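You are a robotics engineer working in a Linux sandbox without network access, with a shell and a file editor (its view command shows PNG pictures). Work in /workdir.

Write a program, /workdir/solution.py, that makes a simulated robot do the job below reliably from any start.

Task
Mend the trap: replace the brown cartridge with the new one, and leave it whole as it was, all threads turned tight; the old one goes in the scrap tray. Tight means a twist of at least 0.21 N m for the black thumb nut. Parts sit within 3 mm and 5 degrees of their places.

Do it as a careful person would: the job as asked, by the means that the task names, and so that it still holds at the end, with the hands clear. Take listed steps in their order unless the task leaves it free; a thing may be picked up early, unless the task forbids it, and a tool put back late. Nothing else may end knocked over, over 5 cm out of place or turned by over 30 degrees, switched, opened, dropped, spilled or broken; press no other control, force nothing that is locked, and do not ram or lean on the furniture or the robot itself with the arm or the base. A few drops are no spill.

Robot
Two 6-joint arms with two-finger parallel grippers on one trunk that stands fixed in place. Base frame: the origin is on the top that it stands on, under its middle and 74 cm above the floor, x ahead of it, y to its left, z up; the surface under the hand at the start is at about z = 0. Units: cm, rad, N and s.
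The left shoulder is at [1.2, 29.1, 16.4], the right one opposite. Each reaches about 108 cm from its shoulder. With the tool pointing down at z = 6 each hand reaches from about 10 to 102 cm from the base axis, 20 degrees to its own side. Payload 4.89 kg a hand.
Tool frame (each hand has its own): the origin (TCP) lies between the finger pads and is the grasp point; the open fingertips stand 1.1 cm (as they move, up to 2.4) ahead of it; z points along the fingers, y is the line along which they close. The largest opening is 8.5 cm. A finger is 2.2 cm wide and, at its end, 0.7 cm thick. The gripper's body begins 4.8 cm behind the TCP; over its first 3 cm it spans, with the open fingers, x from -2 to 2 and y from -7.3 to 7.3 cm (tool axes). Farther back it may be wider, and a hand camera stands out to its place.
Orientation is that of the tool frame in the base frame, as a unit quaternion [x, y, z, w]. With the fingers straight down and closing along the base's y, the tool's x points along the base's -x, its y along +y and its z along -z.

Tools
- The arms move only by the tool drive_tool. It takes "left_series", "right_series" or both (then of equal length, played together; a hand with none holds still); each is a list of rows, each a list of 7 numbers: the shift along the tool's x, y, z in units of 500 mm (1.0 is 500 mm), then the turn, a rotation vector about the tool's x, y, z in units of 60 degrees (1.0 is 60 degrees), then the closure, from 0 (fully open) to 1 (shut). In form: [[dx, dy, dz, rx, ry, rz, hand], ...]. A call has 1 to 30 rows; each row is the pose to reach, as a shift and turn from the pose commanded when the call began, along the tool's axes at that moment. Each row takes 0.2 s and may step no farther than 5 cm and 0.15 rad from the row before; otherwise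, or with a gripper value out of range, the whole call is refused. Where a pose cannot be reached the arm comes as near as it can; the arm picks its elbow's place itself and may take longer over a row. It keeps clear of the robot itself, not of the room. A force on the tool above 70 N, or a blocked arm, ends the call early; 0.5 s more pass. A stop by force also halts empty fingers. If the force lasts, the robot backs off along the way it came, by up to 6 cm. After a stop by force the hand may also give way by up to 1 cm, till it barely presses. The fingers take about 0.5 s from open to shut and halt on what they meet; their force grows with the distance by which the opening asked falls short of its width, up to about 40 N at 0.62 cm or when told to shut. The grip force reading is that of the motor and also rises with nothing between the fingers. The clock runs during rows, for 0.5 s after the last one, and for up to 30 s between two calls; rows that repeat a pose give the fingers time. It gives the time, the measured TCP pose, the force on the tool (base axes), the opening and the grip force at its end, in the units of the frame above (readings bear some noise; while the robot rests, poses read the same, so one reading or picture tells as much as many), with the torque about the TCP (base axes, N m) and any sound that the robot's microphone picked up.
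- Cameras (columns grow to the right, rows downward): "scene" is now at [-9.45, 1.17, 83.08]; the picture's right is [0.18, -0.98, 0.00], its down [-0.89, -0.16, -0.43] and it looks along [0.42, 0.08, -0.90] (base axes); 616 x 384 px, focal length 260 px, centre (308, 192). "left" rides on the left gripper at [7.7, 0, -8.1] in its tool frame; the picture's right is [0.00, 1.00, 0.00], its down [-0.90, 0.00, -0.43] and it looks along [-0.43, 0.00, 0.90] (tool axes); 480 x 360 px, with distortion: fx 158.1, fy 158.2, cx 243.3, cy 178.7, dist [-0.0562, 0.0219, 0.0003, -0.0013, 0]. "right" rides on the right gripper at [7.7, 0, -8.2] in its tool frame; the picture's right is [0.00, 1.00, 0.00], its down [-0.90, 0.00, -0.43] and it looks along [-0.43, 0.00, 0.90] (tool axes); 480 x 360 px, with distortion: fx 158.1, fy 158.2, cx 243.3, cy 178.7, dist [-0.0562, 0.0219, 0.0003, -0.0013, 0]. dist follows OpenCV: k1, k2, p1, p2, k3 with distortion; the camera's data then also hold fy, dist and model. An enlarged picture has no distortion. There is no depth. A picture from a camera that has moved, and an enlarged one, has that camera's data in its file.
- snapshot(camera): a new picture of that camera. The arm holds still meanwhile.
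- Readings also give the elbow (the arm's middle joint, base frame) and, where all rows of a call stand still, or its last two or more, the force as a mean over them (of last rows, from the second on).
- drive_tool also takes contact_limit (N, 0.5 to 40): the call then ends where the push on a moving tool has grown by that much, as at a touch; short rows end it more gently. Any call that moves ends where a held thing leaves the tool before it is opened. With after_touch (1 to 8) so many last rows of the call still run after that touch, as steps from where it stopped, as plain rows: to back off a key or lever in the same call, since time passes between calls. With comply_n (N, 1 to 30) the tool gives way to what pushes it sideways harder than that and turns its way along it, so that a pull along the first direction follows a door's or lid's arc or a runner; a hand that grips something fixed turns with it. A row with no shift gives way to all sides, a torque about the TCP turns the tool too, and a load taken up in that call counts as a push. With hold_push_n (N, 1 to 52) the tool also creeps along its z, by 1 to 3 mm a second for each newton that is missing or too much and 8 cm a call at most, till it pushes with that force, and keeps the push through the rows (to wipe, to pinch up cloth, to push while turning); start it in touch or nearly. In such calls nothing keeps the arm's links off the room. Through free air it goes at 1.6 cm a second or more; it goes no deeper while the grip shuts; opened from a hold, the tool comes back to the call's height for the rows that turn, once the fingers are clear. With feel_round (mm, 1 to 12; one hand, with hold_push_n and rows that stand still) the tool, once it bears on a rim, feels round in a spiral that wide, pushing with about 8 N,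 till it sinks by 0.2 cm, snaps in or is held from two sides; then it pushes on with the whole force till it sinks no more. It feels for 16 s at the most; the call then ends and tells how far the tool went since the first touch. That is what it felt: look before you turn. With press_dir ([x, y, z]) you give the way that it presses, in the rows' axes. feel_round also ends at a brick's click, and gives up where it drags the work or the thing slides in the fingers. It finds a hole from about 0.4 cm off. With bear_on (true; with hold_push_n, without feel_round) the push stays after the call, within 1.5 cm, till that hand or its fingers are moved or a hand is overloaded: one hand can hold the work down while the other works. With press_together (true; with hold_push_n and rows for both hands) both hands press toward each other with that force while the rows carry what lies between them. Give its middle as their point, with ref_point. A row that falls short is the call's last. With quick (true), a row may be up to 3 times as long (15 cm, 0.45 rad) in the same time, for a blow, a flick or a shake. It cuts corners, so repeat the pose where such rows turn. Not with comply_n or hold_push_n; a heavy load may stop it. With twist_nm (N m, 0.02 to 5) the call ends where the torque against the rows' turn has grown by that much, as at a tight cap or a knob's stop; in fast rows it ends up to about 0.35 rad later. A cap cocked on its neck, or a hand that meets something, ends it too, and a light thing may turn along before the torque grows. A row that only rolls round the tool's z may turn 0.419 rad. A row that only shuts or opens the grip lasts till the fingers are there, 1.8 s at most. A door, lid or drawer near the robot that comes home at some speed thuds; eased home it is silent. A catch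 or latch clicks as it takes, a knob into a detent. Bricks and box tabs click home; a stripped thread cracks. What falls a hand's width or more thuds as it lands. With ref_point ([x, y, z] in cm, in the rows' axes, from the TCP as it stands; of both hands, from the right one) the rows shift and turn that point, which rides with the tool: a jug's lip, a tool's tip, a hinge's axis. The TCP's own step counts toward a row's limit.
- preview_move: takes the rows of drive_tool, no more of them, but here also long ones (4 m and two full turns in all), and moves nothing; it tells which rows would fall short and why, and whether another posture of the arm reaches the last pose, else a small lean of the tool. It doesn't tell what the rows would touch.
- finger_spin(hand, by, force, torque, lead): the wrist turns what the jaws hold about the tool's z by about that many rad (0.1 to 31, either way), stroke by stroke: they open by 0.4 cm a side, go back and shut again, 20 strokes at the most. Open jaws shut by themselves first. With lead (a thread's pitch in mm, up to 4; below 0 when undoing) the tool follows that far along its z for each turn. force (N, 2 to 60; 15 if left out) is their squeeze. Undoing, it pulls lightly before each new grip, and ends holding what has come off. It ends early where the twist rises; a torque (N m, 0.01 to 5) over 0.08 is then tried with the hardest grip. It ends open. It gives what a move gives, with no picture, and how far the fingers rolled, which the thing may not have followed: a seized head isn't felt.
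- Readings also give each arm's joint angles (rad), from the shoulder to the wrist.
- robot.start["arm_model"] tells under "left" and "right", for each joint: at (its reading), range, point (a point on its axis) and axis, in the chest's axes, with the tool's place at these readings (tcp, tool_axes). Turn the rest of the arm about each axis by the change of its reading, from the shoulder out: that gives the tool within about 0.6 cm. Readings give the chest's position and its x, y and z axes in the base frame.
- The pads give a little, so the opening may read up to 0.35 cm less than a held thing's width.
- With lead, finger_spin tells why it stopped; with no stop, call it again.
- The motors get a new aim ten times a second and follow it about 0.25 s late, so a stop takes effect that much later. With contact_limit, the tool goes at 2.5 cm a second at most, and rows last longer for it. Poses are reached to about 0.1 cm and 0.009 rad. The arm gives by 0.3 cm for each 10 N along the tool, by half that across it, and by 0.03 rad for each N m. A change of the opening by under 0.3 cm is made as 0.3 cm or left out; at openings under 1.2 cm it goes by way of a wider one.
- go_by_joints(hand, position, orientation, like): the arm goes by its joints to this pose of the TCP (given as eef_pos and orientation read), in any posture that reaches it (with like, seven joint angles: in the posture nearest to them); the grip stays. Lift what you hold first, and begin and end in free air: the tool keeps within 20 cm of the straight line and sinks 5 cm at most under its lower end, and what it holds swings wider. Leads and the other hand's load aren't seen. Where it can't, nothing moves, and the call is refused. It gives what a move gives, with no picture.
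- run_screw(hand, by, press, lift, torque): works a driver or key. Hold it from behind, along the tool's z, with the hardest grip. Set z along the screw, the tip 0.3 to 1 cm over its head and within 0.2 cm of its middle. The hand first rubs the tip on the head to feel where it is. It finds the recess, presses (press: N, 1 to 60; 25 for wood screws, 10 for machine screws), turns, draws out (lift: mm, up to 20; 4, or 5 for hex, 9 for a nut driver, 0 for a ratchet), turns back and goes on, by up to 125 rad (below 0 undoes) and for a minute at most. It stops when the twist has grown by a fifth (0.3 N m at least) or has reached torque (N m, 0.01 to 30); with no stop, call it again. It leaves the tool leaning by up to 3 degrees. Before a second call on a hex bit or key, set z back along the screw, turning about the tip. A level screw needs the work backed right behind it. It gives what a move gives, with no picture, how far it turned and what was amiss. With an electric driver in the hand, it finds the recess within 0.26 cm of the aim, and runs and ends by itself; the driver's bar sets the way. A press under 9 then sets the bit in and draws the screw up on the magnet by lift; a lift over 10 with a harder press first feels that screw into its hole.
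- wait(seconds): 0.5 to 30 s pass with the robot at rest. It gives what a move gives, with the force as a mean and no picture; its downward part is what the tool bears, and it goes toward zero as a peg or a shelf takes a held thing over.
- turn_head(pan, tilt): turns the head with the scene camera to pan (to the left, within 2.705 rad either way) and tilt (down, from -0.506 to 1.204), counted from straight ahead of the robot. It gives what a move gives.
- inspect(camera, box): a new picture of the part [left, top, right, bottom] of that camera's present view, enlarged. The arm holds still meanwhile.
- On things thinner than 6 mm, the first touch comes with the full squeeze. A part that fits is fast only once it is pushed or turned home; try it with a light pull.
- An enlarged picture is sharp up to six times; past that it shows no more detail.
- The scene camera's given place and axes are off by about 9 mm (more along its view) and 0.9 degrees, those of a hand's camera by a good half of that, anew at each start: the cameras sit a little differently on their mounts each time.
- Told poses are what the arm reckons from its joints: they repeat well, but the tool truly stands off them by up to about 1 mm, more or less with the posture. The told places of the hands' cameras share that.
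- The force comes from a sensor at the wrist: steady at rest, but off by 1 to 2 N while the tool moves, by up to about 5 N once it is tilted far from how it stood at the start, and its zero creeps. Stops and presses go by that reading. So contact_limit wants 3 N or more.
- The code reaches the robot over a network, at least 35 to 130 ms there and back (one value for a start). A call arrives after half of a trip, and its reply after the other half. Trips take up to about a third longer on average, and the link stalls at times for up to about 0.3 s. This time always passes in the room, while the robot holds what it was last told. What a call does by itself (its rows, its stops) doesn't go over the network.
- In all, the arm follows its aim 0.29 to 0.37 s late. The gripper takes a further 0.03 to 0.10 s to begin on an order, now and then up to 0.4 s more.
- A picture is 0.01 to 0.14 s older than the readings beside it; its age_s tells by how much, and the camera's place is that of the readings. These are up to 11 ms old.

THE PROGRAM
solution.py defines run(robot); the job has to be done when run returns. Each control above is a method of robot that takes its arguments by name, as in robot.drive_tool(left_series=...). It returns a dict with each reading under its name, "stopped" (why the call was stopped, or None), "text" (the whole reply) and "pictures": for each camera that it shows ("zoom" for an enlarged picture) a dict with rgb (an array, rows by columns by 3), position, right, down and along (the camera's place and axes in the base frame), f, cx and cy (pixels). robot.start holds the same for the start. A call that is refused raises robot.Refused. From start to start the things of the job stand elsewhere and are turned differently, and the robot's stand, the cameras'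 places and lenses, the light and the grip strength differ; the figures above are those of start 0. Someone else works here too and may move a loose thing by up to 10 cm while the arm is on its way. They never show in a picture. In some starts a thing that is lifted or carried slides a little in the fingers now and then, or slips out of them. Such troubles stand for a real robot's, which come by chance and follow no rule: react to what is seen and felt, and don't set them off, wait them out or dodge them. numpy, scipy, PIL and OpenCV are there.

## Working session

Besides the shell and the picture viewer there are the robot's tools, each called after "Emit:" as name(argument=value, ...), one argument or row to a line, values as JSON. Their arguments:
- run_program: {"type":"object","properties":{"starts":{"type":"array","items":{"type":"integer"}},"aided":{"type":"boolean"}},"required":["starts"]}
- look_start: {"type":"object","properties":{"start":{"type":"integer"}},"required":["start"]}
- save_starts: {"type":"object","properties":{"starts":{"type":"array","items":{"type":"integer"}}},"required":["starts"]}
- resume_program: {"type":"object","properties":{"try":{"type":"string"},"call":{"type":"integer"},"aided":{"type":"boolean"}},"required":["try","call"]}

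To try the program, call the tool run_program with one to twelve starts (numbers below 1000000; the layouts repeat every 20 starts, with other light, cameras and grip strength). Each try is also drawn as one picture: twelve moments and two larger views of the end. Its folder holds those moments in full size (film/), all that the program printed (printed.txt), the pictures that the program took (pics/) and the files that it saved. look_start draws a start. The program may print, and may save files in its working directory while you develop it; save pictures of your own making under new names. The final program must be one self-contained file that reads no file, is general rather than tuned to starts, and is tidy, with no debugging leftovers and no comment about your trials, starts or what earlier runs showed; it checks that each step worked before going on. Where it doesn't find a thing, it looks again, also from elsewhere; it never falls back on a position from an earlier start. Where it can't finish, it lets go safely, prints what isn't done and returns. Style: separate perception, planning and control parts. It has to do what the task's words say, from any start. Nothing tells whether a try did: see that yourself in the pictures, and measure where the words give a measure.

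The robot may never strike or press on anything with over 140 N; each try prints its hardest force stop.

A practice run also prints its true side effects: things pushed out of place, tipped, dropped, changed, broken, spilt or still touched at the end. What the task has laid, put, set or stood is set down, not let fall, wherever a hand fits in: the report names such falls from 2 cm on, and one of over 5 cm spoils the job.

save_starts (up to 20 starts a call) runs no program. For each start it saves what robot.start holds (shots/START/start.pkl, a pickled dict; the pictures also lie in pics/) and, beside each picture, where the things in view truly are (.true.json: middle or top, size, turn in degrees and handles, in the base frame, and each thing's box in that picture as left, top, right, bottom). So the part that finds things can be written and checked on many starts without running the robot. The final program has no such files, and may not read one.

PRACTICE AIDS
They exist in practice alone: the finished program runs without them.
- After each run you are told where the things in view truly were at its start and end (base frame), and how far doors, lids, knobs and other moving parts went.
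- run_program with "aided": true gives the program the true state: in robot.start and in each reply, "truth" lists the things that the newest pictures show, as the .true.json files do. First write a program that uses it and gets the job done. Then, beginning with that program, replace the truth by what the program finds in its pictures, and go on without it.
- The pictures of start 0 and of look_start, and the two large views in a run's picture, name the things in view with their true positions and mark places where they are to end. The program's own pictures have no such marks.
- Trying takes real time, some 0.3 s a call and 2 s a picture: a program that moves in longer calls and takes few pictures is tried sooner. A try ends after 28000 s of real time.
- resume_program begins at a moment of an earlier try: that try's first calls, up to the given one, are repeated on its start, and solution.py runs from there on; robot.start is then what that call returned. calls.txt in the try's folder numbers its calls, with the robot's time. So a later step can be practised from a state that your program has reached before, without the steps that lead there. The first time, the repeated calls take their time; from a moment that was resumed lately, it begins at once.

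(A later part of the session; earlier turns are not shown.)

```bash
cd /workdir && cat src/f_job.py; cat dev/build.sh dev/spy.py dev/extra.py dev/lab.py; cat dev/cheat.py
```

```text
# ======================================================================================
# The job
# ======================================================================================

LEFT_REST, RIGHT_ASIDE = np.array([50.0, 36.0, 44.0]), np.array([46.0, -30.0, 38.0])
WORKPLACE, WORK_REACH = np.array([28.0, 0.0, 0.0]), 42.0     # the bench in front of the robot
HIGH, OVERVIEW = 34.0, 21.0                                  # heights of the grasp point
SURE = 0.6                                                   # the likeness that counts as seen
TIGHT = 0.21


@dataclass(eq=False)
class Part:
    """A part and where it is: on the trap (fitted), lying about (solid) or in the hand."""
    kind: Kind
    fitted: bool = False
    side: int = 0           # a fitted nut's stud
    solid: Solid = None     # where it was last seen lying about
    foot: float = NUT.seat  # a fitted nut's height


class Job:
    def __init__(self, robot):
        self.robot = robot
        self.hand, self.left = Hand(robot, "right"), Hand(robot, "left")
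        self.eyes = Eyes(robot, self.hand)
        self.nuts = [Part(NUT, True, -1), Part(NUT, True, 1)]
        self.bar, self.hood = Part(BAR, True), Part(HOOD, True)
        self.old, self.new = Part(OLD, True), Part(NEW)
        self.parts = [*self.nuts, self.bar, self.hood, self.old, self.new]
        self.trap = self.tray = self.bench = self.carried = None

    def steps(self):
        first, second = self.nuts
        return [("find the trap", self.survey),
                ("take off the first nut", lambda: self.take_off(first)),
                ("take off the second nut", lambda: self.take_off(second)),
                ("take off the clamp bar", lambda: self.take_off(self.bar)),
                ("take off the hood", lambda: self.take_off(self.hood)),
                ("put the brown cartridge in the scrap tray", self.scrap),
                ("fit the new cartridge", lambda: self.fit(self.new)),
                ("fit the hood", lambda: self.fit(self.hood)),
                ("fit the clamp bar", lambda: self.fit(self.bar)),
                ("start the first nut", lambda: self.start_nut(second, 1)),
                ("start the second nut", lambda: self.start_nut(first, -1)),
                ("run both nuts down", self.run_down),
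                ("tighten both nuts", self.tighten),
                ("check the whole trap", self.check)]

    # ---- What stands where ------------------------------------------------------------

    def fitted_solid(self, part):
        if part.kind is NUT:
            return NUT.standing(self.trap.stud(part.side), part.foot)
        return part.kind.standing(self.trap.place, part.kind.seat, self.trap.yaw)

    def solids(self, without=None):
        parts = [self.fitted_solid(part) if part.fitted else part.solid
                 for part in self.parts if part is not without]
        return self.trap.base() + self.trap.studs() + [solid for solid in parts if solid is not None]

    def room(self, without=None):
        return self.bench.including(self.solids(without), self.tray)

    def survey(self):
        hand = self.hand
        self.left.move(at(self.left.aim, max(self.left.aim[2], HIGH)), 0.0)
        self.left.move(LEFT_REST, 0.0)
        hand.move(at(hand.aim, max(hand.aim[2], HIGH)), 0.0)
        for pan, tilt in ((0.0, 1.15), (0.5, 1.0), (-0.5, 1.0)):
            if apart(hand.aim, RIGHT_ASIDE) > 10:
                hand.move(RIGHT_ASIDE, 0.0)
            self.eyes.turn_head(pan, tilt)
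            centre = spin(pan) @ WORKPLACE
            scene = self.eyes.from_head(centre, 0.66 * WORK_REACH)
            rough = [calibrate([scene], trap, np.full(6, 1e-5), [0.8, 0.8, 0.1])[1:]
                     for trap in spot_traps(scene, centre, WORK_REACH)]
            rough = [trap for trap, share in sorted(rough, key=lambda entry: -entry[1]) if share > 0.8]
            if any(self.measure_trap(trap) for trap in rough[:2]):
                break
        else:
            raise Setback("the trap is not in sight")
        self.eyes.scene_mount = calibrate([scene], self.trap, SCENE_MOUNT_ERROR, [1e-4] * 3)[0]
        self.tray = find_tray(scene, centre, WORK_REACH) or self.tray
        sightings = find_parts(scene, NEW, self.trap.place, WORK_REACH, self.solids())
        self.new.solid = sightings[0][1] if sightings and sightings[0][0] > SURE else None
        known = self.solids() + ([self.tray] if self.tray else [])
        self.bench = Room.from_bare(*bare_bench(scene, centre, WORK_REACH, known))
        if self.new.solid is None:
            self.search(self.new)

    def measure_trap(self, rough):
        """Look at the trap from all round, and fit its pose and the hand camera's mount."""
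        hand, eyes = self.hand, self.eyes
        hand.jaws(FULL_OPENING)
        hand.move(at(hand.aim, max(hand.aim[2], HIGH)), hand.yaw)
        hand.move(at(rough.place, HIGH), rough.yaw - np.pi / 2)
        hand.move(at(rough.place, 26.0))
        eyes.hand_mount = np.zeros(6)
        views = [eyes.from_hand(at(rough.place, 7.0), 13.0)]
        _, trap, share = calibrate(views, rough, np.full(6, 1e-5), [1.5, 1.5, 0.05])
        if share < 0.6:
            return False
        for quarter, along, across in ((-2, 0, 0), (-1, -4, -3), (-1, 4, -3), (0, 0, 0), (1, 0, 0)):
            hand.move(None, trap.yaw + quarter * np.pi / 2)
            hand.move(at(trap.place + spin(trap.yaw) @ (along, across, 0), 19.0))
            views.append(eyes.from_hand(at(trap.place, 9.0), 8.5))
        mount, trap, share = calibrate(views, trap, HAND_MOUNT_ERROR, [0.7, 0.7, 0.03])
        if share < 0.75:
            return False
        eyes.hand_mount, self.trap = mount, trap
        return True

    def sight(self, part, view, place, reach):
        """Find a part within reach of a place in a view, and note where it is."""
        others = [other.solid for other in self.parts if other is not part and other.solid is not None]
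        for match, solid in find_parts(view, part.kind, place, reach, self.solids(part)):
            if match > SURE and all(apart(solid.centre, other.centre) > 2 for other in others):
                part.solid = solid
                return True
        return False

    def search(self, part):
        raise Setback(f"the {part.kind.name} is not in sight")

    # ---- Moving about -----------------------------------------------------------------

    def rise(self, z):
        if self.hand.aim[2] < z - 0.05:
            self.hand.move(at(self.hand.aim, z), step=2.5)

    def travel(self, position, yaw, z=None):
        """Go to above a position, high enough for the hand and its load to pass over the trap."""
        hand = self.hand
        z = z or TRAP_TOP + 2.5 + (self.carried.kind.hang if self.carried else TIP)
        self.rise(z)
        hand.move(at(position, hand.aim[2]), hand.yaw + np.clip(yaw - hand.yaw, -0.8, 0.8))
        if abs(yaw - hand.yaw) > 1e-3:
            hand.move(None, yaw)
        if hand.aim[2] > z + 0.05:
            hand.move(at(position, z))

    def can_go(self, position, yaw, margin=0.5):
        """Whether the arm gets over a position and down to it, with a margin to all sides."""
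        hand = self.hand
        top = max(hand.aim[2], OVERVIEW)
        stops = [at(position, z) for z in np.linspace(top, position[2], 6)]
        stops += [at(position, z) + margin * spin(angle)[:, 0]
                  for z in (position[2], (top + position[2]) / 2) for angle in np.radians([0, 90, 180, 270])]
        return hand.reaches([(at(hand.aim, top), hand.yaw, 0.0)] + [(stop, yaw, 0.0) for stop in stops])

    def choose_yaw(self, part, position, options):
        for yaw in ranked_yaws(self.room(part), position, part.kind.opening, options, self.hand.yaw)[:10]:
            if self.can_go(position, yaw):
                return yaw
        raise Setback(f"the hand cannot get at the {part.kind.name}")

    def trap_yaw(self):
        """The yaw at which the fingers close across the line of the studs."""
        return float(min(aligned_yaws(self.trap.yaw), key=lambda yaw: abs(yaw - 0.7)))

    # ---- Picking up and setting down --------------------------------------------------

    def pick(self, part, position):
        hand, kind = self.hand, part.kind
        hand.move(at(position, hand.aim[2]))
        hand.settle()
        if hand.lower(position[2], limit=5, slow=0) or not hand.grip(kind.width):
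            hand.jaws(kind.opening)
            raise Setback(f"the fingers did not get hold of the {kind.name}")
        part.fitted, part.solid, self.carried = False, None, part

    def fetch(self, part):
        """Find a part that lies about, and take it."""
        hand, kind = self.hand, part.kind
        if part.solid is None:
            self.search(part)
        hand.jaws(kind.opening)
        for _ in range(4):
            place = part.solid.centre
            options = YAWS if kind.round else aligned_yaws(heading(part.solid.axes[:, 0]))
            yaw = self.choose_yaw(part, at(place, kind.hang), options)
            self.travel(place, yaw, OVERVIEW)
            if not self.sight(part, self.eyes.from_hand(place, 14.0), place, 12.0):
                self.search(part)
            if apart(part.solid.centre, place) > 1.0:
                continue
            place = part.solid.centre
            hand.move(at(place, hand.aim[2]))
            if hand.lower(kind.height + 6.0, slow=0):
                raise Setback(f"something is in the way over the {kind.name}")
            if not self.sight(part, self.eyes.from_hand(place, max(kind.half) + 3.0), place, 1.5):
                continue
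            if not kind.round:
                hand.move(None, hand.yaw + wrap(heading(part.solid.axes[:, 0]) - hand.yaw, np.pi))
            return self.pick(part, at(part.solid.centre, kind.hang))
        raise Setback(f"the {kind.name} is not where it was seen")

    def set_down(self, position, yaw):
        """Lower the carried part until it stands, and let go of it."""
        hand, part = self.hand, self.carried
        self.travel(position, yaw)
        touched = hand.lower(position[2] - 0.25)
        if hand.position[2] > position[2] + part.kind.height:
            raise Setback(f"something lies where the {part.kind.name} should go")
        hand.jaws(part.kind.opening)
        part.solid = part.kind.standing(hand.aim, position[2] - part.kind.hang, hand.yaw)
        self.carried = None
        self.rise(part.solid.corners()[:, 2].max() + TIP + 2)
        return touched

    def park(self):
        part = self.carried
        keep_off = [(other.solid.centre, 7.0 + max(part.kind.half)) for other in self.parts
                    if other.kind is NEW and other.solid is not None]
        for spot, yaw in parking_spots(self.room().including([self.tray]), part.kind, self.trap, keep_off, YAWS[1::3]):
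            if self.can_go(spot, yaw, 3.0):
                return self.set_down(spot, yaw)
        raise Setback(f"there is no room for the {part.kind.name}")

    # ---- Taking the trap apart --------------------------------------------------------

    def take_off(self, part):
        if part.fitted:
            self.lift_off(part)
        if self.carried is part:
            self.park()

    def lift_off(self, part):
        kind = part.kind
        if kind is NUT:
            return self.unscrew(part)
        self.travel(self.trap.place, self.trap_yaw())
        self.hand.jaws(kind.opening)
        self.pick(part, at(self.trap.place, kind.seat + kind.hang))
        if self.hand.glide(at(self.hand.aim, self.hand.aim[2] + 3.0), step=0.5, contact_limit=20):
            raise Setback(f"the {kind.name} sticks")

    def grip_nut(self, nut, end):
        """Take a fresh grip on a nut on its stud, with the wrist at one end (0 or 1) of its stroke."""
        hand, stud = self.hand, self.trap.stud(nut.side)
        hand.jaws(NUT.opening)
        if apart(hand.aim, stud) > 0.5 or hand.aim[2] > nut.foot + NUT.hang + 1.0:
            self.travel(stud, hand.yaw)
            hand.move(None, hand.roll_range()[end])
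            if hand.lower(nut.foot + NUT.hang, limit=5, slow=0):
                raise Setback("something is in the way over the nut")
        else:
            hand.move(None, hand.roll_range()[end])
        if np.abs(hand.position - at(stud, nut.foot + NUT.hang)).max() > 0.1:
            hand.resync(hand.yaw)
            hand.move(at(stud, nut.foot + NUT.hang))
        if not hand.grip(NUT.width + 0.05):
            raise Setback("the fingers did not get hold of the nut")

    def turn_nut(self, nut, by, **guards):
        """Turn the gripped nut (anticlockwise, which undoes it, if above 0). Returns the stop."""
        start = self.hand.yaw
        stopped = self.hand.roll(start + by, THREAD_PITCH, **guards)
        risen = (self.hand.yaw - start) * THREAD_PITCH / (2 * np.pi)
        nut.foot = float(np.clip(nut.foot + risen, NUT.seat, THREAD_START))
        return stopped

    def on_thread(self):
        return self.hand.pull(0.3 * UP) > 4.0

    def unscrew(self, nut):
        for _ in range(12):
            self.grip_nut(nut, 0)
            self.turn_nut(nut, 2 * STROKE)
            if nut.foot > THREAD_START - 1.5 * THREAD_PITCH and not self.on_thread():
                if not self.hand.glide(self.hand.aim + 1.5 * UP, step=0.25, contact_limit=8):
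                    nut.fitted, self.carried = False, nut
                    return
        raise Setback("the nut does not come off")

    def scrap(self):
        hand, old = self.hand, self.old
        if old.fitted:
            self.lift_off(old)
        elif self.carried is not old:
            self.fetch(old)
        tray = self.tray
        position = at(tray.centre, TRAY_FLOOR + OLD.hang)
        yaw = self.choose_yaw(old, position, aligned_yaws(heading(tray.axes[:, 0]), np.pi / 2))
        self.travel(position, yaw)
        self.tray = find_tray(self.eyes.from_hand(tray.centre, 18.0), tray.centre, 22.0) or tray
        self.set_down(at(self.tray.centre, position[2]), yaw)

    # ---- Putting the trap together ----------------------------------------------------

    def captive(self):
        """Whether the held part is stopped to both sides, as in its seat."""
        sideways = 0.35 * self.hand.aim_axes[:, 1]
        return self.hand.pull(sideways) + self.hand.pull(-sideways) > 5.0

    def insert(self, place, yaw, foot):
        """Lower the carried part into its seat, feeling for it if it stops short."""
        hand, kind = self.hand, self.carried.kind
        home = foot + kind.hang
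        self.travel(place, yaw)
        hand.settle()
        if not hand.lower(home - 0.4, limit=5, slow=3.5):
            raise Setback(f"the {kind.name} met nothing")
        if hand.position[2] > home + 0.15:
            hand.feel_in()
            hand.glide(hand.aim + 0.25 * UP)
            if apart(hand.position, place) > 0.7 or not self.captive():
                raise Setback(f"the {kind.name} did not go into its seat")

    def height_at(self, place, expected):
        """Feel with the shut fingertips how high the top is at a place."""
        hand = self.hand
        self.rise(expected + TIP + 3.0)
        hand.jaws(0)
        hand.move(at(place, hand.aim[2]))
        hand.lower(expected + TIP - 0.6, limit=5)
        height = hand.position[2] - TIP
        self.rise(hand.aim[2] + 1.5)
        return height

    def fit(self, part):
        kind = part.kind
        if self.carried is not part:
            self.fetch(part)
        self.insert(self.trap.place, self.trap_yaw(), kind.seat)
        self.hand.jaws(kind.opening)
        part.fitted, self.carried = True, None
        top = kind.seat + kind.height
        if abs(self.height_at(self.trap.place, top) - top) > 0.3:
            raise Setback(f"the {kind.name} does not sit right")

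    def start_nut(self, nut, side):
        """Set a nut on a stud and turn it until it has caught the thread."""
        hand = self.hand
        if not nut.fitted:
            if self.carried is not nut:
                self.fetch(nut)
            self.travel(self.trap.stud(side), hand.yaw)
            self.insert(self.trap.stud(side), hand.roll_range()[1], THREAD_START)
            hand.glide(hand.aim - 0.12 * UP)
            hand.roll(hand.roll_range()[0], THREAD_PITCH, twist_nm=0.2)
            nut.fitted, nut.side, nut.foot, self.carried = True, side, THREAD_START - 0.05, None
        for _ in range(3):
            self.grip_nut(nut, 1)
            hand.glide(hand.aim - 0.1 * UP)
            self.turn_nut(nut, -2 * STROKE, twist_nm=0.2)
            if self.on_thread():
                return
            nut.foot = THREAD_START - 0.05
        raise Setback("the nut does not catch the thread")

    def snug(self, nut, lowest=None):
        """Run a nut down until it bears, or until its foot is about as low as asked."""
        for _ in range(10):
            if lowest and nut.foot < lowest + 0.5 * THREAD_PITCH:
                return
            self.grip_nut(nut, 1)
            if self.turn_nut(nut, -2 * STROKE, twist_nm=0.16):
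                return
        raise Setback("the nut does not come to bear")

    def back_off(self, nut, by):
        self.grip_nut(nut, 0)
        self.turn_nut(nut, by)

    def run_down(self):
        """Bring the nuts down in turn, so that the bar stays level."""
        first, second = self.nuts
        self.snug(first, NUT.seat + 0.2)
        self.snug(second)
        self.back_off(second, 3.5)
        self.snug(first)
        self.back_off(first, 0.8)
        self.snug(second)
        self.snug(first)

    def tighten(self):
        for by in (0.3, 0.5, 0.8):
            for nut in self.nuts:
                self.grip_nut(nut, 1)
                self.turn_nut(nut, -by, step=0.1, twist_nm=0.6)
        for nut in self.nuts:
            self.grip_nut(nut, 1)
            if not self.turn_nut(nut, -0.3, step=0.04, twist_nm=1.5 * TIGHT):
                raise Setback("a nut is not tight yet")

    def check(self):
        hand = self.hand
        hand.jaws(NUT.opening)
        self.travel(self.trap.place, self.trap_yaw() - np.pi / 2, OVERVIEW)
        view = self.eyes.from_hand(at(self.trap.place, 9.0), 8.5)
        if trap_support(view, self.trap, (4, 5, 6), 4) < 0.7:
            raise Setback("the trap does not look whole")
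        self.rise(HIGH)

    def recover(self, setback):
        raise setback


def run(robot):
    job = Job(robot)
    for name, step in job.steps():
        step()
#!/bin/bash
# build.sh [spy|cheat|final] [extra files]
cd /workdir; m=$1; shift
cat src/a_model.py src/b_see.py src/c_parts.py src/d_plan.py src/e_ctl.py src/f_job.py > solution.py
if [ "$m" != final ]; then cat dev/spy.py >> solution.py; [ "$m" = cheat ] && echo "_CHEAT = True" >> solution.py || echo "_CHEAT = False" >> solution.py; for f in "$@"; do cat $f >> solution.py; done; fi
python3 -m py_compile solution.py && wc -l solution.py


# ---------------- development only ----------------
import json as _json, traceback as _tb, time as _time
_log = open('log.txt', 'w'); _pics = open('pics.jsonl', 'w')
def _say(*a): print(*a, file=_log, flush=True)
_NAMES = {'black thumb nut': 'nut', 'red clamp bar': 'bar', 'clear trap hood': 'hood', 'brown cartridge': 'old', 'new cartridge': 'new', 'scrap tray': 'tray'}
class _Spy:
    def __init__(s, robot): s.r = robot; s.start = robot.start; s.Refused = robot.Refused; s.n = 0; s.truth = []; s.t = 0; s.job = None
    def __getattr__(s, name):
        f = getattr(s.r, name)
        def call(**kw):
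            r = f(**kw); s.n += 1; s.t = r.get('time', s.t)
            rows = kw.get('right_series'); g = {k: v for k, v in kw.items() if not k.endswith('series')}
            extra = [l for l in r['text'].split('\n') if not l.startswith(('left', 'right', 'chest', 'head', 'time'))]
            if name == 'inspect':
                s.truth = [x for x in r.get('truth', []) if x['name'] in _NAMES and 'centre' in x]
                z = r['pictures']['zoom']; h = s.job.hand; e = s.job.eyes
                _pics.write(_json.dumps(dict(n=s.n, camera=kw['camera'], eye=list(z['position']), f=z['f'], cx=z['cx'], truth=s.truth, pos=h.position.tolist(), axes=h.axes.tolist(), width=h.width,
                    mount=(e.scene_mount if kw['camera'] == 'scene' else e.hand_mount).tolist(), trap=s.job.trap and [*s.job.trap.place[:2], s.job.trap.yaw]), default=float) + '\n'); _pics.flush()
                _say(f'  {s.n} inspect', kw['camera'], [(_NAMES[x['name']], x['centre'], x['yaw'], x['tilt']) for x in s.truth])
            elif name == 'preview_move':
                if 'every row' not in r['text']: _say(f'  {s.n} preview', r['text'][:150])
            elif 'right_eef_pos' in r:
                _say(f'  {s.n} t={s.t} {name[:5]} {len(rows) if rows else ""} {g or ""} p={r["right_eef_pos"]} j7={r["right_joint angles"][6]:.2f} w={r["right_width"]} F={r.get("right_mean force", r["right_contact_force"])} Tz={r["right_torque"][2]}', str(extra)[:330] if extra else '')
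            return r
        return call
def _trace(cls, names, result=False):
    for n in names:
        def w(f=getattr(cls, n), n=n):
            def g(self, *a, **k):
                show = lambda x: x.kind.name if isinstance(x, Part) else np.round(x, 2).tolist() if isinstance(x, (np.ndarray, float)) else '' if isinstance(x, View) else str(x)[:80]
                if not result: _say(f'> {n}', *[show(x) for x in a])
                r = f(self, *a, **k)
                if result: _say(f'= {n}', *[show(x) for x in a], '->', show(r))
                return r
            return g
        setattr(cls, n, w())
_trace(Job, [n for n in ('take_off', 'scrap', 'fit', 'fetch', 'park', 'set_down', 'insert', 'start_nut', 'snug', 'back_off', 'tighten', 'check', 'search', 'recover', 'pick', 'stand_up', 'unscrew', 'turn_over') if hasattr(Job, n)])
_trace(Job, ['height_at', 'measure_trap', 'choose_yaw'], True); _trace(Hand, ['pull'], True)
_find, _cal, _run, _init = find_parts, calibrate, run, Job.__init__
def find_parts(view, kind, *a, **k):
    S = _find(view, kind, *a, **k)
    _say('# find', kind.name, [(round(float(q), 2), np.round(s.centre, 2).tolist()) for q, s in S[:2]])
    if _CHEAT:
        key = {NUT: 'nut', BAR: 'bar', HOOD: 'hood', OLD: 'old', NEW: 'new'}[kind]
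        T = [x for x in _spy.truth if _NAMES[x['name']] == key and apart(x['centre'], a[0]) <= a[1] and x['centre'][2] < kind.height and not x['tilt']]
        good = [(q, s) for q, s in S if q > SURE and any(apart(x['centre'], s.centre) < 0.25 for x in T)]
        if len(good) < len(T) or any(q > SURE for q, s in S[len(good):]): _say('# WRONG', kind.name)
        S = good + [(0.99, kind.standing(x['centre'], 0, np.radians(x['yaw']))) for x in T if all(apart(x['centre'], s.centre) > 1 for q, s in good)]
    return S
def calibrate(views, *a):
    r = _cal(views, *a); _say('# cal', len(views), np.round(r[0], 3).tolist(), np.round(r[1].place[:2], 2).tolist(), round(r[1].yaw, 3), round(r[2], 2)); return r
def _init2(self, robot): _spy.job = self; _init(self, robot)
Job.__init__ = _init2
def run(robot):
    global _spy
    _spy = _Spy(robot)
    try: _run(_spy)
    except Exception as e:
        _say(_tb.format_exc()); print('EXC', repr(e)[:200])
        try:
            h = _spy.job.hand; _spy.inspect(camera='right', box=[0, 0, 480, 360]); h.jaws(h.width + 1.4); h.move(at(h.aim, 25)); _spy.inspect(camera='right', box=[0, 0, 480, 360]); h.move(at(h.aim, 36)); h.move(RIGHT_ASIDE); _spy.job.eyes.from_head(WORKPLACE, 28)
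        except Exception as e: _say(_tb.format_exc())

_ins, _sd, _tight = Job.insert, Job.set_down, Job.tighten
_lower = Hand.lower
def _lower2(self, z, **k):
    if self.held_width: _spy.job.eyes.from_hand(self.position - 2.5 * UP, 6.5 if self.held_width < 2.6 else 4.5)
    return _lower(self, z, **k)
Hand.lower = _lower2
_fit = Job.fit
def _fit2(self, part):
    if part.kind is NEW and not self.carried:
        self.rise(HIGH); self.hand.move(None, 0.0); self.hand.move(at(self.trap.place, HIGH)); self.eyes.from_hand(self.trap.place, 25); self.hand.move(RIGHT_ASIDE); self.eyes.from_head(self.trap.place - (3, 0, 0), 22)
    return _fit(self, part)
Job.fit = _fit2
_turn = Job.turn_nut
def _turn2(self, nut, by, **k):
    r = _turn(self, nut, by, **k)
    if r or abs(by) < 5: self.eyes.from_hand(self.hand.position - 2 * UP, 12)
    return r
Job.turn_nut = _turn2
import sys, json, glob, os, numpy as np, cv2
sys.path.insert(0,'/workdir/src')
def pic(f):
    f=f[:-4] if f.endswith('.png') else f
    p=json.load(open(f+'.json')); p['rgb']=cv2.imread(f+'.png')[:,:,::-1].copy(); return p
def load(*names):
    g={}
    for n in names: exec(compile(open(f'/workdir/src/{n}.py').read(),n,'exec'),g)
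    return g
def sheet(ims,cols,out='/workdir/tmp/a.png',w=None):
    if w: ims=[cv2.resize(i,(w,int(round(i.shape[0]*w/i.shape[1]))),interpolation=cv2.INTER_AREA) for i in ims]
    H=max(i.shape[0] for i in ims); W=max(i.shape[1] for i in ims); o=[]
    for i in ims:
        c=np.zeros((H,W,3),np.uint8); c[:i.shape[0],:i.shape[1]]=i if i.ndim==3 else i[...,None]; o.append(c)
    while len(o)%cols: o.append(np.zeros_like(o[0]))
    cv2.imwrite(out,np.vstack([np.hstack(o[i:i+cols]) for i in range(0,len(o),cols)])[:,:,::-1])
def dots(im,uv,col,k=1):
    for p in np.reshape(uv,(-1,2)):
        if np.all(np.isfinite(p)) and np.abs(p).max()<5000: cv2.circle(im,(int(round((p[0]+.5)*k*16-8)),int(round((p[1]+.5)*k*16-8))),16,col,-1,cv2.LINE_AA,4)
def label(im,s,y=14): cv2.putText(im,s,(3,y),0,0.45,(255,255,0),1,cv2.LINE_AA)
KEY={'black thumb nut':'NUT','red clamp bar':'BAR','clear trap hood':'HOOD','brown cartridge':'OLD','new cartridge':'NEW'}
def shots(d,g):
    """records of a spied run with their View"""
    fs=sorted(glob.glob(d+'/pics/*_zoom.png')); R=[json.loads(l) for l in open(d+'/pics.jsonl')]; fs=fs[len(fs)-len(R):]
    for f,r in zip(fs,R):
        r['file']=f
        r['view']=lambda r=r,f=f: g['View'](pic(f),np.array(r['mount']),g['finger_solids'](np.array(r['pos']),np.array(r['axes']),r['width']) if r['camera']!='scene' else ())
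    return R
def show(v,k=1,gain=None):
    im=v.image*(gain or min(3,170/np.quantile(v.image,0.9))); im=np.clip(im,0,255).astype(np.uint8)
    return cv2.resize(im,None,fx=k,fy=k,interpolation=cv2.INTER_CUBIC) if k!=1 else im
ALL=('a_model','b_see','c_parts','d_plan','e_ctl','f_job')cat: dev/cheat.py: No such file or directory
```

```bash
cd /workdir && for s in 2 5 9 15; do echo "=== $s"; tail -n 32 runs/015_start$s/log.txt | cut -c1-330 | grep -v '^    \|File "' ; done
```

```text
=== 2
<run_path>.Slipped: the part slipped out of the fingers

  141 inspect right [('new', [41.7, -5.6, 2.8], -87.0, 0), ('hood', [28.5, -5.0, 6.8], -90.0, 0), ('bar', [28.5, -5.1, 10.9], -89.0, 0), ('nut', [18.5, 3.0, 0.9], 121.0, 0), ('nut', [18.5, -4.9, 0.9], 161.0, 0), ('old', [28.5, -5.0, 6.1], -90.0, 0), ('tray', [30.5, 19.0, 2.0], -90.0, 0)]
  142 t=274.6 drive 3  p=[28.47, -4.86, 18.35] j7=-0.86 w=1.4 F=[-0.45, -0.72, -0.4] Tz=0.01 
  143 t=275.9 drive 3  p=[28.45, -4.89, 25.0] j7=-0.86 w=1.4 F=[0.0, -0.4, -0.6] Tz=-0.01 
  144 inspect right [('new', [41.7, -5.6, 2.8], -87.0, 0), ('hood', [28.5, -5.0, 6.8], -90.0, 0), ('bar', [28.5, -5.1, 10.9], -89.0, 0), ('nut', [18.5, 3.0, 0.9], 121.0, 0), ('nut', [18.5, -4.9, 0.9], 161.0, 0), ('old', [28.5, -5.0, 6.1], -90.0, 0), ('tray', [30.5, 19.0, 2.0], -90.0, 0)]
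  145 t=277.6 drive 4  p=[28.49, -4.87, 36.04] j7=-0.86 w=1.4 F=[-0.4, -0.5, 0.0] Tz=0.0 
  146 t=280.1 drive 9  p=[45.97, -30.03, 37.96] j7=-1.61 w=1.4 F=[-1.0, -0.2, -0.2] Tz=0.01 
  147 inspect scene [('new', [41.7, -5.6, 2.8], -87.0, 0), ('hood', [28.5, -5.0, 6.8], -90.0, 0), ('bar', [28.5, -5.1, 10.9], -89.0, 0), ('nut', [18.5, 3.0, 0.9], 121.0, 0), ('nut', [18.5, -4.9, 0.9], 161.0, 0), ('old', [28.5, -5.0, 6.1], -90.0, 0)]
=== 5
<run_path>.Slipped: the part slipped out of the fingers

  157 inspect right [('new', [6.6, -11.2, 2.8], 131.0, 0), ('hood', [40.5, 2.9, 3.5], 172.0, 0), ('bar', [41.5, -13.0, 0.6], -135.0, 0), ('nut', [38.5, -5.0, 0.9], -31.0, 0), ('nut', [18.5, -5.0, 0.9], 159.0, 0), ('old', [28.5, -5.0, 6.1], -90.0, 0), ('tray', [30.5, 19.0, 2.0], -90.0, 0)]
  158 t=308.1 drive 3  p=[40.55, 2.99, 21.83] j7=1.44 w=1.4 F=[-0.41, -0.02, -0.6] Tz=-0.01 
  159 t=309.2 drive 2  p=[40.55, 2.96, 25.01] j7=1.44 w=1.4 F=[-0.2, -0.1, -0.5] Tz=-0.02 
  160 inspect right [('new', [6.6, -11.2, 2.8], 131.0, 0), ('hood', [40.5, 2.9, 3.5], 172.0, 0), ('bar', [41.5, -13.0, 0.6], -135.0, 0), ('nut', [38.5, -5.0, 0.9], -31.0, 0), ('nut', [18.5, -5.0, 0.9], 159.0, 0), ('old', [28.5, -5.0, 6.1], -90.0, 0), ('tray', [30.5, 19.0, 2.0], -90.0, 0)]
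  161 t=310.9 drive 4  p=[40.54, 2.98, 36.01] j7=1.44 w=1.4 F=[-0.4, 0.3, -1.1] Tz=-0.01 
  162 t=313.6 drive 10  p=[45.97, -30.02, 38.0] j7=0.73 w=1.4 F=[-0.3, 0.2, -0.4] Tz=0.0 
  163 inspect scene [('new', [6.6, -11.2, 2.8], 131.0, 0), ('hood', [40.5, 2.9, 3.5], 172.0, 0), ('bar', [41.5, -13.0, 0.6], -135.0, 0), ('nut', [38.5, -5.0, 0.9], -31.0, 0), ('nut', [18.5, -5.0, 0.9], 159.0, 0), ('old', [28.5, -5.0, 6.1], -90.0, 0)]
=== 9
  137 t=264.1 drive 3  p=[23.5, -0.01, 12.91] j7=-0.69 w=2.42 F=[0.48, 0.5, 1.3] Tz=0.01 
  138 t=266.2 drive 7 {'contact_limit': 20} p=[23.47, -0.05, 15.84] j7=-0.69 w=2.42 F=[0.1, 0.6, -0.9] Tz=-0.01 
> park
  139 preview right hand would fall short: row 4, 5, 6, 7, 8, 9, 10, 11, 12, 13, 14, 15, 16 (row 4: the arm would meet the other arm; short by 3.7 cm and 0.017 rad;
Traceback (most recent call last):
<run_path>.Setback: there is no room for the clamp bar

  140 inspect right [('new', [11.8, -12.2, 2.8], -94.0, 0), ('hood', [23.5, 0.0, 6.8], -90.0, 0), ('bar', [23.5, 0.0, 13.8], -90.0, 0), ('nut', [27.5, -13.1, 0.9], -83.0, 0), ('nut', [12.5, 9.9, 0.9], -123.0, 0), ('old', [23.5, 0.0, 6.1], -90.0, 0), ('tray', [25.5, 24.0, 2.0], -90.0, 0)]
  141 t=268.0 drive 3  p=[23.48, -0.05, 15.84] j7=-0.69 w=3.78 F=[0.1, 0.59, -0.14] Tz=-0.01 
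  142 t=269.5 drive 4  p=[23.48, -0.06, 25.03] j7=-0.69 w=3.78 F=[0.0, 0.2, 0.2] Tz=0.0 
  143 inspect right [('new', [11.8, -12.2, 2.8], -94.0, 0), ('hood', [23.5, 0.0, 6.8], -90.0, 0), ('bar', [23.5, 0.0, 10.9], -90.0, 0), ('nut', [27.5, -13.1, 0.9], -83.0, 0), ('nut', [12.5, 9.9, 0.9], -123.0, 0), ('old', [23.5, 0.0, 6.1], -90.0, 0), ('tray', [25.5, 24.0, 2.0], -90.0, 0)]
  144 t=271.1 drive 4  p=[23.44, -0.09, 36.0] j7=-0.69 w=3.78 F=[0.4, 0.5, -0.4] Tz=0.0 
  145 t=274.0 drive 11  p=[45.93, -30.01, 38.02] j7=-1.61 w=3.78 F=[0.1, 0.3, 0.3] Tz=0.0 
  146 inspect scene [('new', [11.8, -12.2, 2.8], -94.0, 0), ('hood', [23.5, 0.0, 6.8], -90.0, 0), ('bar', [23.5, 0.0, 10.9], -90.0, 0), ('nut', [27.5, -13.1, 0.9], -83.0, 0), ('nut', [12.5, 9.9, 0.9], -123.0, 0), ('old', [23.5, 0.0, 6.1], -90.0, 0)]
=== 15
Traceback (most recent call last):
<run_path>.Setback: the arm did not get where it should (out of reach)

  407 inspect right [('new', [28.5, -4.9, 6.1], 89.0, 0), ('hood', [28.5, -5.0, 6.8], 90.0, 0), ('bar', [28.5, -5.1, 10.9], -91.0, 0), ('nut', [28.5, -0.6, 12.4], 10.0, 0), ('nut', [28.5, -9.4, 12.4], -56.0, 0), ('old', [30.2, 19.1, 3.2], -90.0, 0)]
  408 t=764.8 drive 3  p=[29.47, -9.39, 18.19] j7=-1.46 w=5.81 F=[-0.42, 0.39, 0.09] Tz=0.03 
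  409 t=766.1 drive 3  p=[29.51, -9.33, 24.98] j7=-1.46 w=5.81 F=[0.4, -0.1, -0.6] Tz=0.02 
  410 inspect right [('new', [28.5, -4.9, 6.1], 89.0, 0), ('hood', [28.5, -5.0, 6.8], 90.0, 0), ('bar', [28.5, -5.1, 10.9], -91.0, 0), ('nut', [28.5, -0.6, 12.4], 10.0, 0), ('nut', [28.5, -9.4, 12.4], -56.0, 0), ('old', [30.2, 19.1, 3.2], -90.0, 0)]
  411 t=767.6 drive 4  p=[29.61, -9.31, 36.03] j7=-1.46 w=5.81 F=[0.1, -0.7, -0.7] Tz=0.02 
  412 t=769.9 drive 8  p=[45.85, -30.08, 37.97] j7=-2.11 w=5.81 F=[-0.6, -0.5, 0.0] Tz=0.03 
  413 inspect scene [('new', [28.5, -4.9, 6.1], 89.0, 0), ('hood', [28.5, -5.0, 6.8], 90.0, 0), ('bar', [28.5, -5.1, 10.9], -91.0, 0), ('nut', [28.5, -0.6, 12.4], 10.0, 0), ('nut', [28.5, -9.4, 12.4], -56.0, 0), ('old', [30.2, 19.1, 3.2], -90.0, 0)]
```

```bash
cd /workdir && grep -h WRONG runs/015_*/log.txt | sort | uniq -c; grep -h '# find' runs/015_*/log.txt | sed 's/\[\(\-\?[0-9.]*\), [-0-9.]*, [-0-9.]*\]//g' | awk '{k=$3$4; $1=$2=$3=""; a[k]=a[k] $0} END{for(k in a) print k, a[k]}' | tr -d '(),' | sed 's/ cartridge//g; s/ nut//g; s/ bar//g; s/  */ /g' | cut -c1-900; grep -hio 'crack[^,]*\|thud[^,]*' runs/015_*/log.txt | sort | uniq -c
```

```text
      2 # WRONG clamp bar
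      6 # WRONG hood
      2 # WRONG thumb nut
hood[0.62 [0.62 0.24 ]
hood[0.6 [0.6 0.14 ]
hood[0.35 [0.35 0.24 ]
hood[0.38 [0.38 0.21 ]
hood[0.71 [0.71 ] [0.71 ] [0.71 ]
hood[0.72 [0.72 ]
hood[0.67 [0.67 0.19 ] [0.67 0.31 ]
clampbar [1.0 ] [1.0 ] [0.92 ] [0.93 ] [0.92 ] [0.93 ] [0.93 ] [0.99 ] [0.9 ] [0.93 ] [0.93 ] [0.93 ] [1.0 ] [0.92 ] [1.0 ] [0.93 ] [0.98 ] [1.0 ]
hood[0.51 [0.51 0.29 ]
hood[0.46 [0.46 0.14 ]
hood[0.74 [0.74 ]
hood[0.75 [0.75 ] [0.75 ]
newcartridge [1.0 0.56 ] [1.0 0.36 ] [1.0 ] [0.98 0.48 ] [1.0 0.46 ] [0.98 ] [0.85 0.5 ] [1.0 0.44 ] [1.0 0.17 ] [1.0 0.4 ] [1.0 0.34 ] [0.98 ] [1.0 0.4 ] [0.94 0.31 ] [0.92 ] [1.0 0.6 ] [1.0 0.24 ] [0.92 ] [0.77 0.52 ] [1.0 0.6 ] [1.0 0.44 ] [0.11 ] [0.93 0.47 ] [1.0 0.38 ] [0.98 ] [1.0 0.56 ] [1.0 0.54 ] [1.0 0.34 ] [1.0 ] [1.0 0.56 ] [1.0 0.27 ] [1.0 ] [0.78 0.5 ]
thumbnut [0.77 0.15 ] [0.83 ] [0.81 0.28 ] [0.77 ] [0.77 0.24 ] [0.88 ] [0.69 0.4 ] [0.83 ] [0.88 0.44 ] [0.94 ] [0.92 0.24 ] [0.9 ] [0.85 0.48 ] [0.85 ] [0.77 0.23 ] [0.77 ] [0.69 0.25 ] [0.85 ] [0.83 0.38 ] [0.92 ] [0.71 0.43 ] [0.88 ] [0.83 0.35 ] [0.81 ] [0.75 0.16 ] [0.77 ] [0.69 0.31 ] [0.79 ] [0.85 0.29 ] [0.79 ] [0.75 0.17 ] [0.79 ] [0.92 0.0 ] [0.94 ] [0.83 0.17 ] [0.9 ]
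hood[0.49 [0.49 0.27 ]
hood[0.78 [0.78 ]
hood[0.79 [0.79 ]
      1 thud'
```

```bash
cd /workdir && for s in 2 5; do echo "=== $s"; grep -B14 Traceback runs/015_start$s/log.txt | cut -c1-400 ; done; echo == 15; grep -B12 Traceback runs/015_start15/log.txt | cut -c1-420; grep -h thud runs/015*/log.txt | cut -c1-400; grep -A12 Traceback runs/015_start15/log.txt | grep ' in '
```

```text
=== 2
> take_off clamp bar
  130 t=257.8 drive 6  p=[18.4, 3.07, 18.19] j7=1.79 w=4.48 F=[-0.4, -0.4, -0.7] Tz=0.0 
  131 t=259.9 drive 7  p=[28.49, -4.85, 18.25] j7=0.69 w=4.48 F=[-0.8, -0.1, 0.3] Tz=0.01 
  132 t=261.6 drive 5  p=[28.47, -4.84, 18.23] j7=-0.86 w=4.48 F=[-0.4, -0.5, -0.3] Tz=0.01 
  133 t=263.0 drive 3  p=[28.47, -4.84, 18.23] j7=-0.86 w=4.48 F=[-0.5, -0.48, -0.24] Tz=0.02 
> pick clamp bar [28.48, -4.89, 12.85]
  134 t=264.1 drive 2  p=[28.47, -4.84, 18.23] j7=-0.86 w=4.48 F=[-0.49, -0.45, -0.29] Tz=0.01 
  135 t=267.0 drive 11 {'contact_limit': 5} p=[28.48, -4.83, 12.82] j7=-0.86 w=4.48 F=[-0.1, -0.7, 0.3] Tz=0.01 
  136 t=268.1 drive 2 {'contact_limit': 5} p=[28.49, -4.82, 12.85] j7=-0.86 w=4.48 F=[-0.22, -0.66, 0.32] Tz=0.02 
  137 t=269.6 drive 3  p=[28.49, -4.82, 12.86] j7=-0.86 w=2.4 F=[0.08, -0.67, 0.86] Tz=0.02 
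  138 t=271.7 drive 7 {'contact_limit': 20} p=[28.48, -4.86, 15.85] j7=-0.86 w=2.4 F=[-0.5, -0.4, -1.4] Tz=0.0 
> park
> set_down [16.48, -13.89, 2.55] -0.79
  140 t=273.0 drive 2  p=[28.47, -4.87, 18.36] j7=-0.86 w=0.0 F=[-0.6, -0.7, -0.6] Tz=0.0 ['stopped in row 2 (right hand): the held thing left the tool; the commanded pose is now the measured one']
Traceback (most recent call last):
=== 5
  145 t=286.8 drive 7  p=[41.49, -12.97, 18.18] j7=-0.40 w=4.4 F=[-0.3, -0.1, -0.6] Tz=-0.02 
  146 t=289.0 drive 7  p=[28.53, -5.0, 18.17] j7=-0.86 w=4.4 F=[0.3, -0.1, -0.4] Tz=0.01 
  147 t=290.5 drive 3  p=[28.53, -5.01, 18.16] j7=-0.86 w=7.6 F=[0.23, -0.11, -0.38] Tz=-0.01 
> pick hood [28.51, -5.02, 9.3]
  148 t=291.7 drive 2  p=[28.53, -5.01, 18.17] j7=-0.86 w=7.6 F=[0.19, -0.1, -0.43] Tz=0.01 
  149 t=296.0 drive 18 {'contact_limit': 5} p=[28.57, -4.98, 9.3] j7=-0.86 w=7.6 F=[-0.1, 0.1, -0.1] Tz=0.01 
  150 t=297.2 drive 2 {'contact_limit': 5} p=[28.57, -4.98, 9.31] j7=-0.86 w=7.6 F=[-0.1, 0.22, 0.04] Tz=0.01 
  151 t=298.7 drive 3  p=[28.56, -4.98, 9.32] j7=-0.86 w=5.8 F=[-0.23, 0.07, 0.02] Tz=0.0 
  152 t=300.9 drive 7 {'contact_limit': 20} p=[28.53, -4.98, 12.31] j7=-0.86 w=5.8 F=[0.1, -0.2, -1.7] Tz=-0.01 
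> park
> set_down [40.51, 2.98, 6.0] -1.57
  154 t=302.8 drive 5  p=[28.51, -5.03, 21.82] j7=-0.86 w=5.8 F=[-0.4, 0.0, -1.5] Tz=-0.02 
  155 t=304.9 drive 7  p=[40.54, 3.0, 21.8] j7=-0.09 w=5.8 F=[-0.6, 0.1, -1.4] Tz=0.01 
  156 t=306.5 drive 7  p=[40.55, 3.0, 21.84] j7=1.44 w=0.0 F=[-0.4, 0.0, -0.3] Tz=0.0 ['heard: thud', 'stopped in row 5 (right hand): the held thing left the tool; the commanded pose is now the measured one']
Traceback (most recent call last):
== 15
  396 t=747.5 drive 2  p=[28.11, -0.62, 18.22] j7=2.22 w=4.44 F=[-0.3, -0.4, 0.1] Tz=0.03 
  397 t=751.0 drive 14  p=[28.1, -0.6, 18.21] j7=-2.80 w=4.44 F=[0.4, 0.2, -0.2] Tz=0.02 
  398 t=753.5 drive 9 {'contact_limit': 5} p=[28.12, -0.59, 14.04] j7=-2.80 w=4.39 F=[0.7, -0.1, 0.2] Tz=0.03 
  399 t=754.6 drive 2 {'contact_limit': 5} p=[28.12, -0.6, 14.08] j7=-2.80 w=4.44 F=[0.67, 0.04, 0.18] Tz=0.03 
  400 t=755.7 drive 2  p=[28.53, -0.58, 14.18] j7=-2.81 w=4.44 F=[-0.6, 0.3, -0.5] Tz=0.02 
  401 t=757.2 drive 3  p=[28.56, -0.61, 14.15] j7=-2.81 w=2.95 F=[2.1, -0.4, -0.29] Tz=0.04 
  402 t=758.9 drive 15 {'twist_nm': 0.16} p=[28.54, -0.61, 14.1] j7=-1.17 w=2.93 F=[1.5, 0.8, 0.1] Tz=0.03 ['stopped in row 6 (right hand): the torque grew by the amount asked; the commanded pose is now the measured one']
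  403 inspect right [('new', [28.5, -4.9, 6.1], 89.0, 0), ('hood', [28.5, -5.0, 6.8], 90.0, 0), ('bar', [28.5, -5.1, 10.9], -91.0, 0), ('nut', [28.5, -0.6, 12.4], 7.0, 0), ('nut', [28.5, -9.4, 12.4], -56.0, 0), ('old', [30.2, 19.1, 3.2], -90.0, 0), ('tray', [30.5, 19.0, 2.0], -90.0, 0)]
> snug thumb nut
  404 t=760.5 drive 3  p=[28.53, -0.63, 14.14] j7=-1.29 w=4.39 F=[0.21, -0.03, -0.31] Tz=0.01 
  405 t=761.8 drive 3  p=[28.5, -0.64, 18.23] j7=-1.29 w=4.39 F=[0.3, -0.2, -0.5] Tz=0.02 
  406 t=763.3 drive 4  p=[29.47, -9.4, 18.19] j7=-1.47 w=4.39 F=[-0.5, 0.4, 0.2] Tz=0.02 
Traceback (most recent call last):
  File "solution.py", line 1393, in run
  File "solution.py", line 1334, in run
  File "solution.py", line 1306, in run_down
  File "solution.py", line 1368, in g
  File "solution.py", line 1288, in snug
```

```bash
cd /workdir && ls runs/015_start5 runs/015_start5/film; cat runs/015_start5/printed.txt; head -5 runs/015_start5/calls.txt; tail -8 runs/015_start5/calls.txt | cut -c1-200; ls; ls shots | head -30
```

```text
runs/015_start5:
calls.txt
film
film.png
log.txt
pics
pics.jsonl
printed.txt
solution.py

runs/015_start5/film:
00_0s.png
01_11s.png
02_37s.png
03_53s.png
04_74s.png
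05_90s.png
06_118s.png
07_146s.png
08_186s.png
09_220s.png
10_279s.png
11_314s.png
EXC Slipped('the part slipped out of the fingers')
1 1.1 s drive_tool
2 3.5 s drive_tool
3 4.7 s drive_tool
4 5.8 s turn_head
5 5.9 s snapshot
156 306.5 s drive_tool
157 306.5 s inspect
158 308.1 s drive_tool
159 309.2 s drive_tool
160 309.3 s inspect
161 310.9 s drive_tool
162 313.6 s drive_tool
163 313.7 s inspect
__pycache__
dev
pics
runs
shots
solution.py
src
start0
tmp
0
1
10
11
12
13
14
15
16
17
18
19
2
3
4
5
6
7
8
9
```

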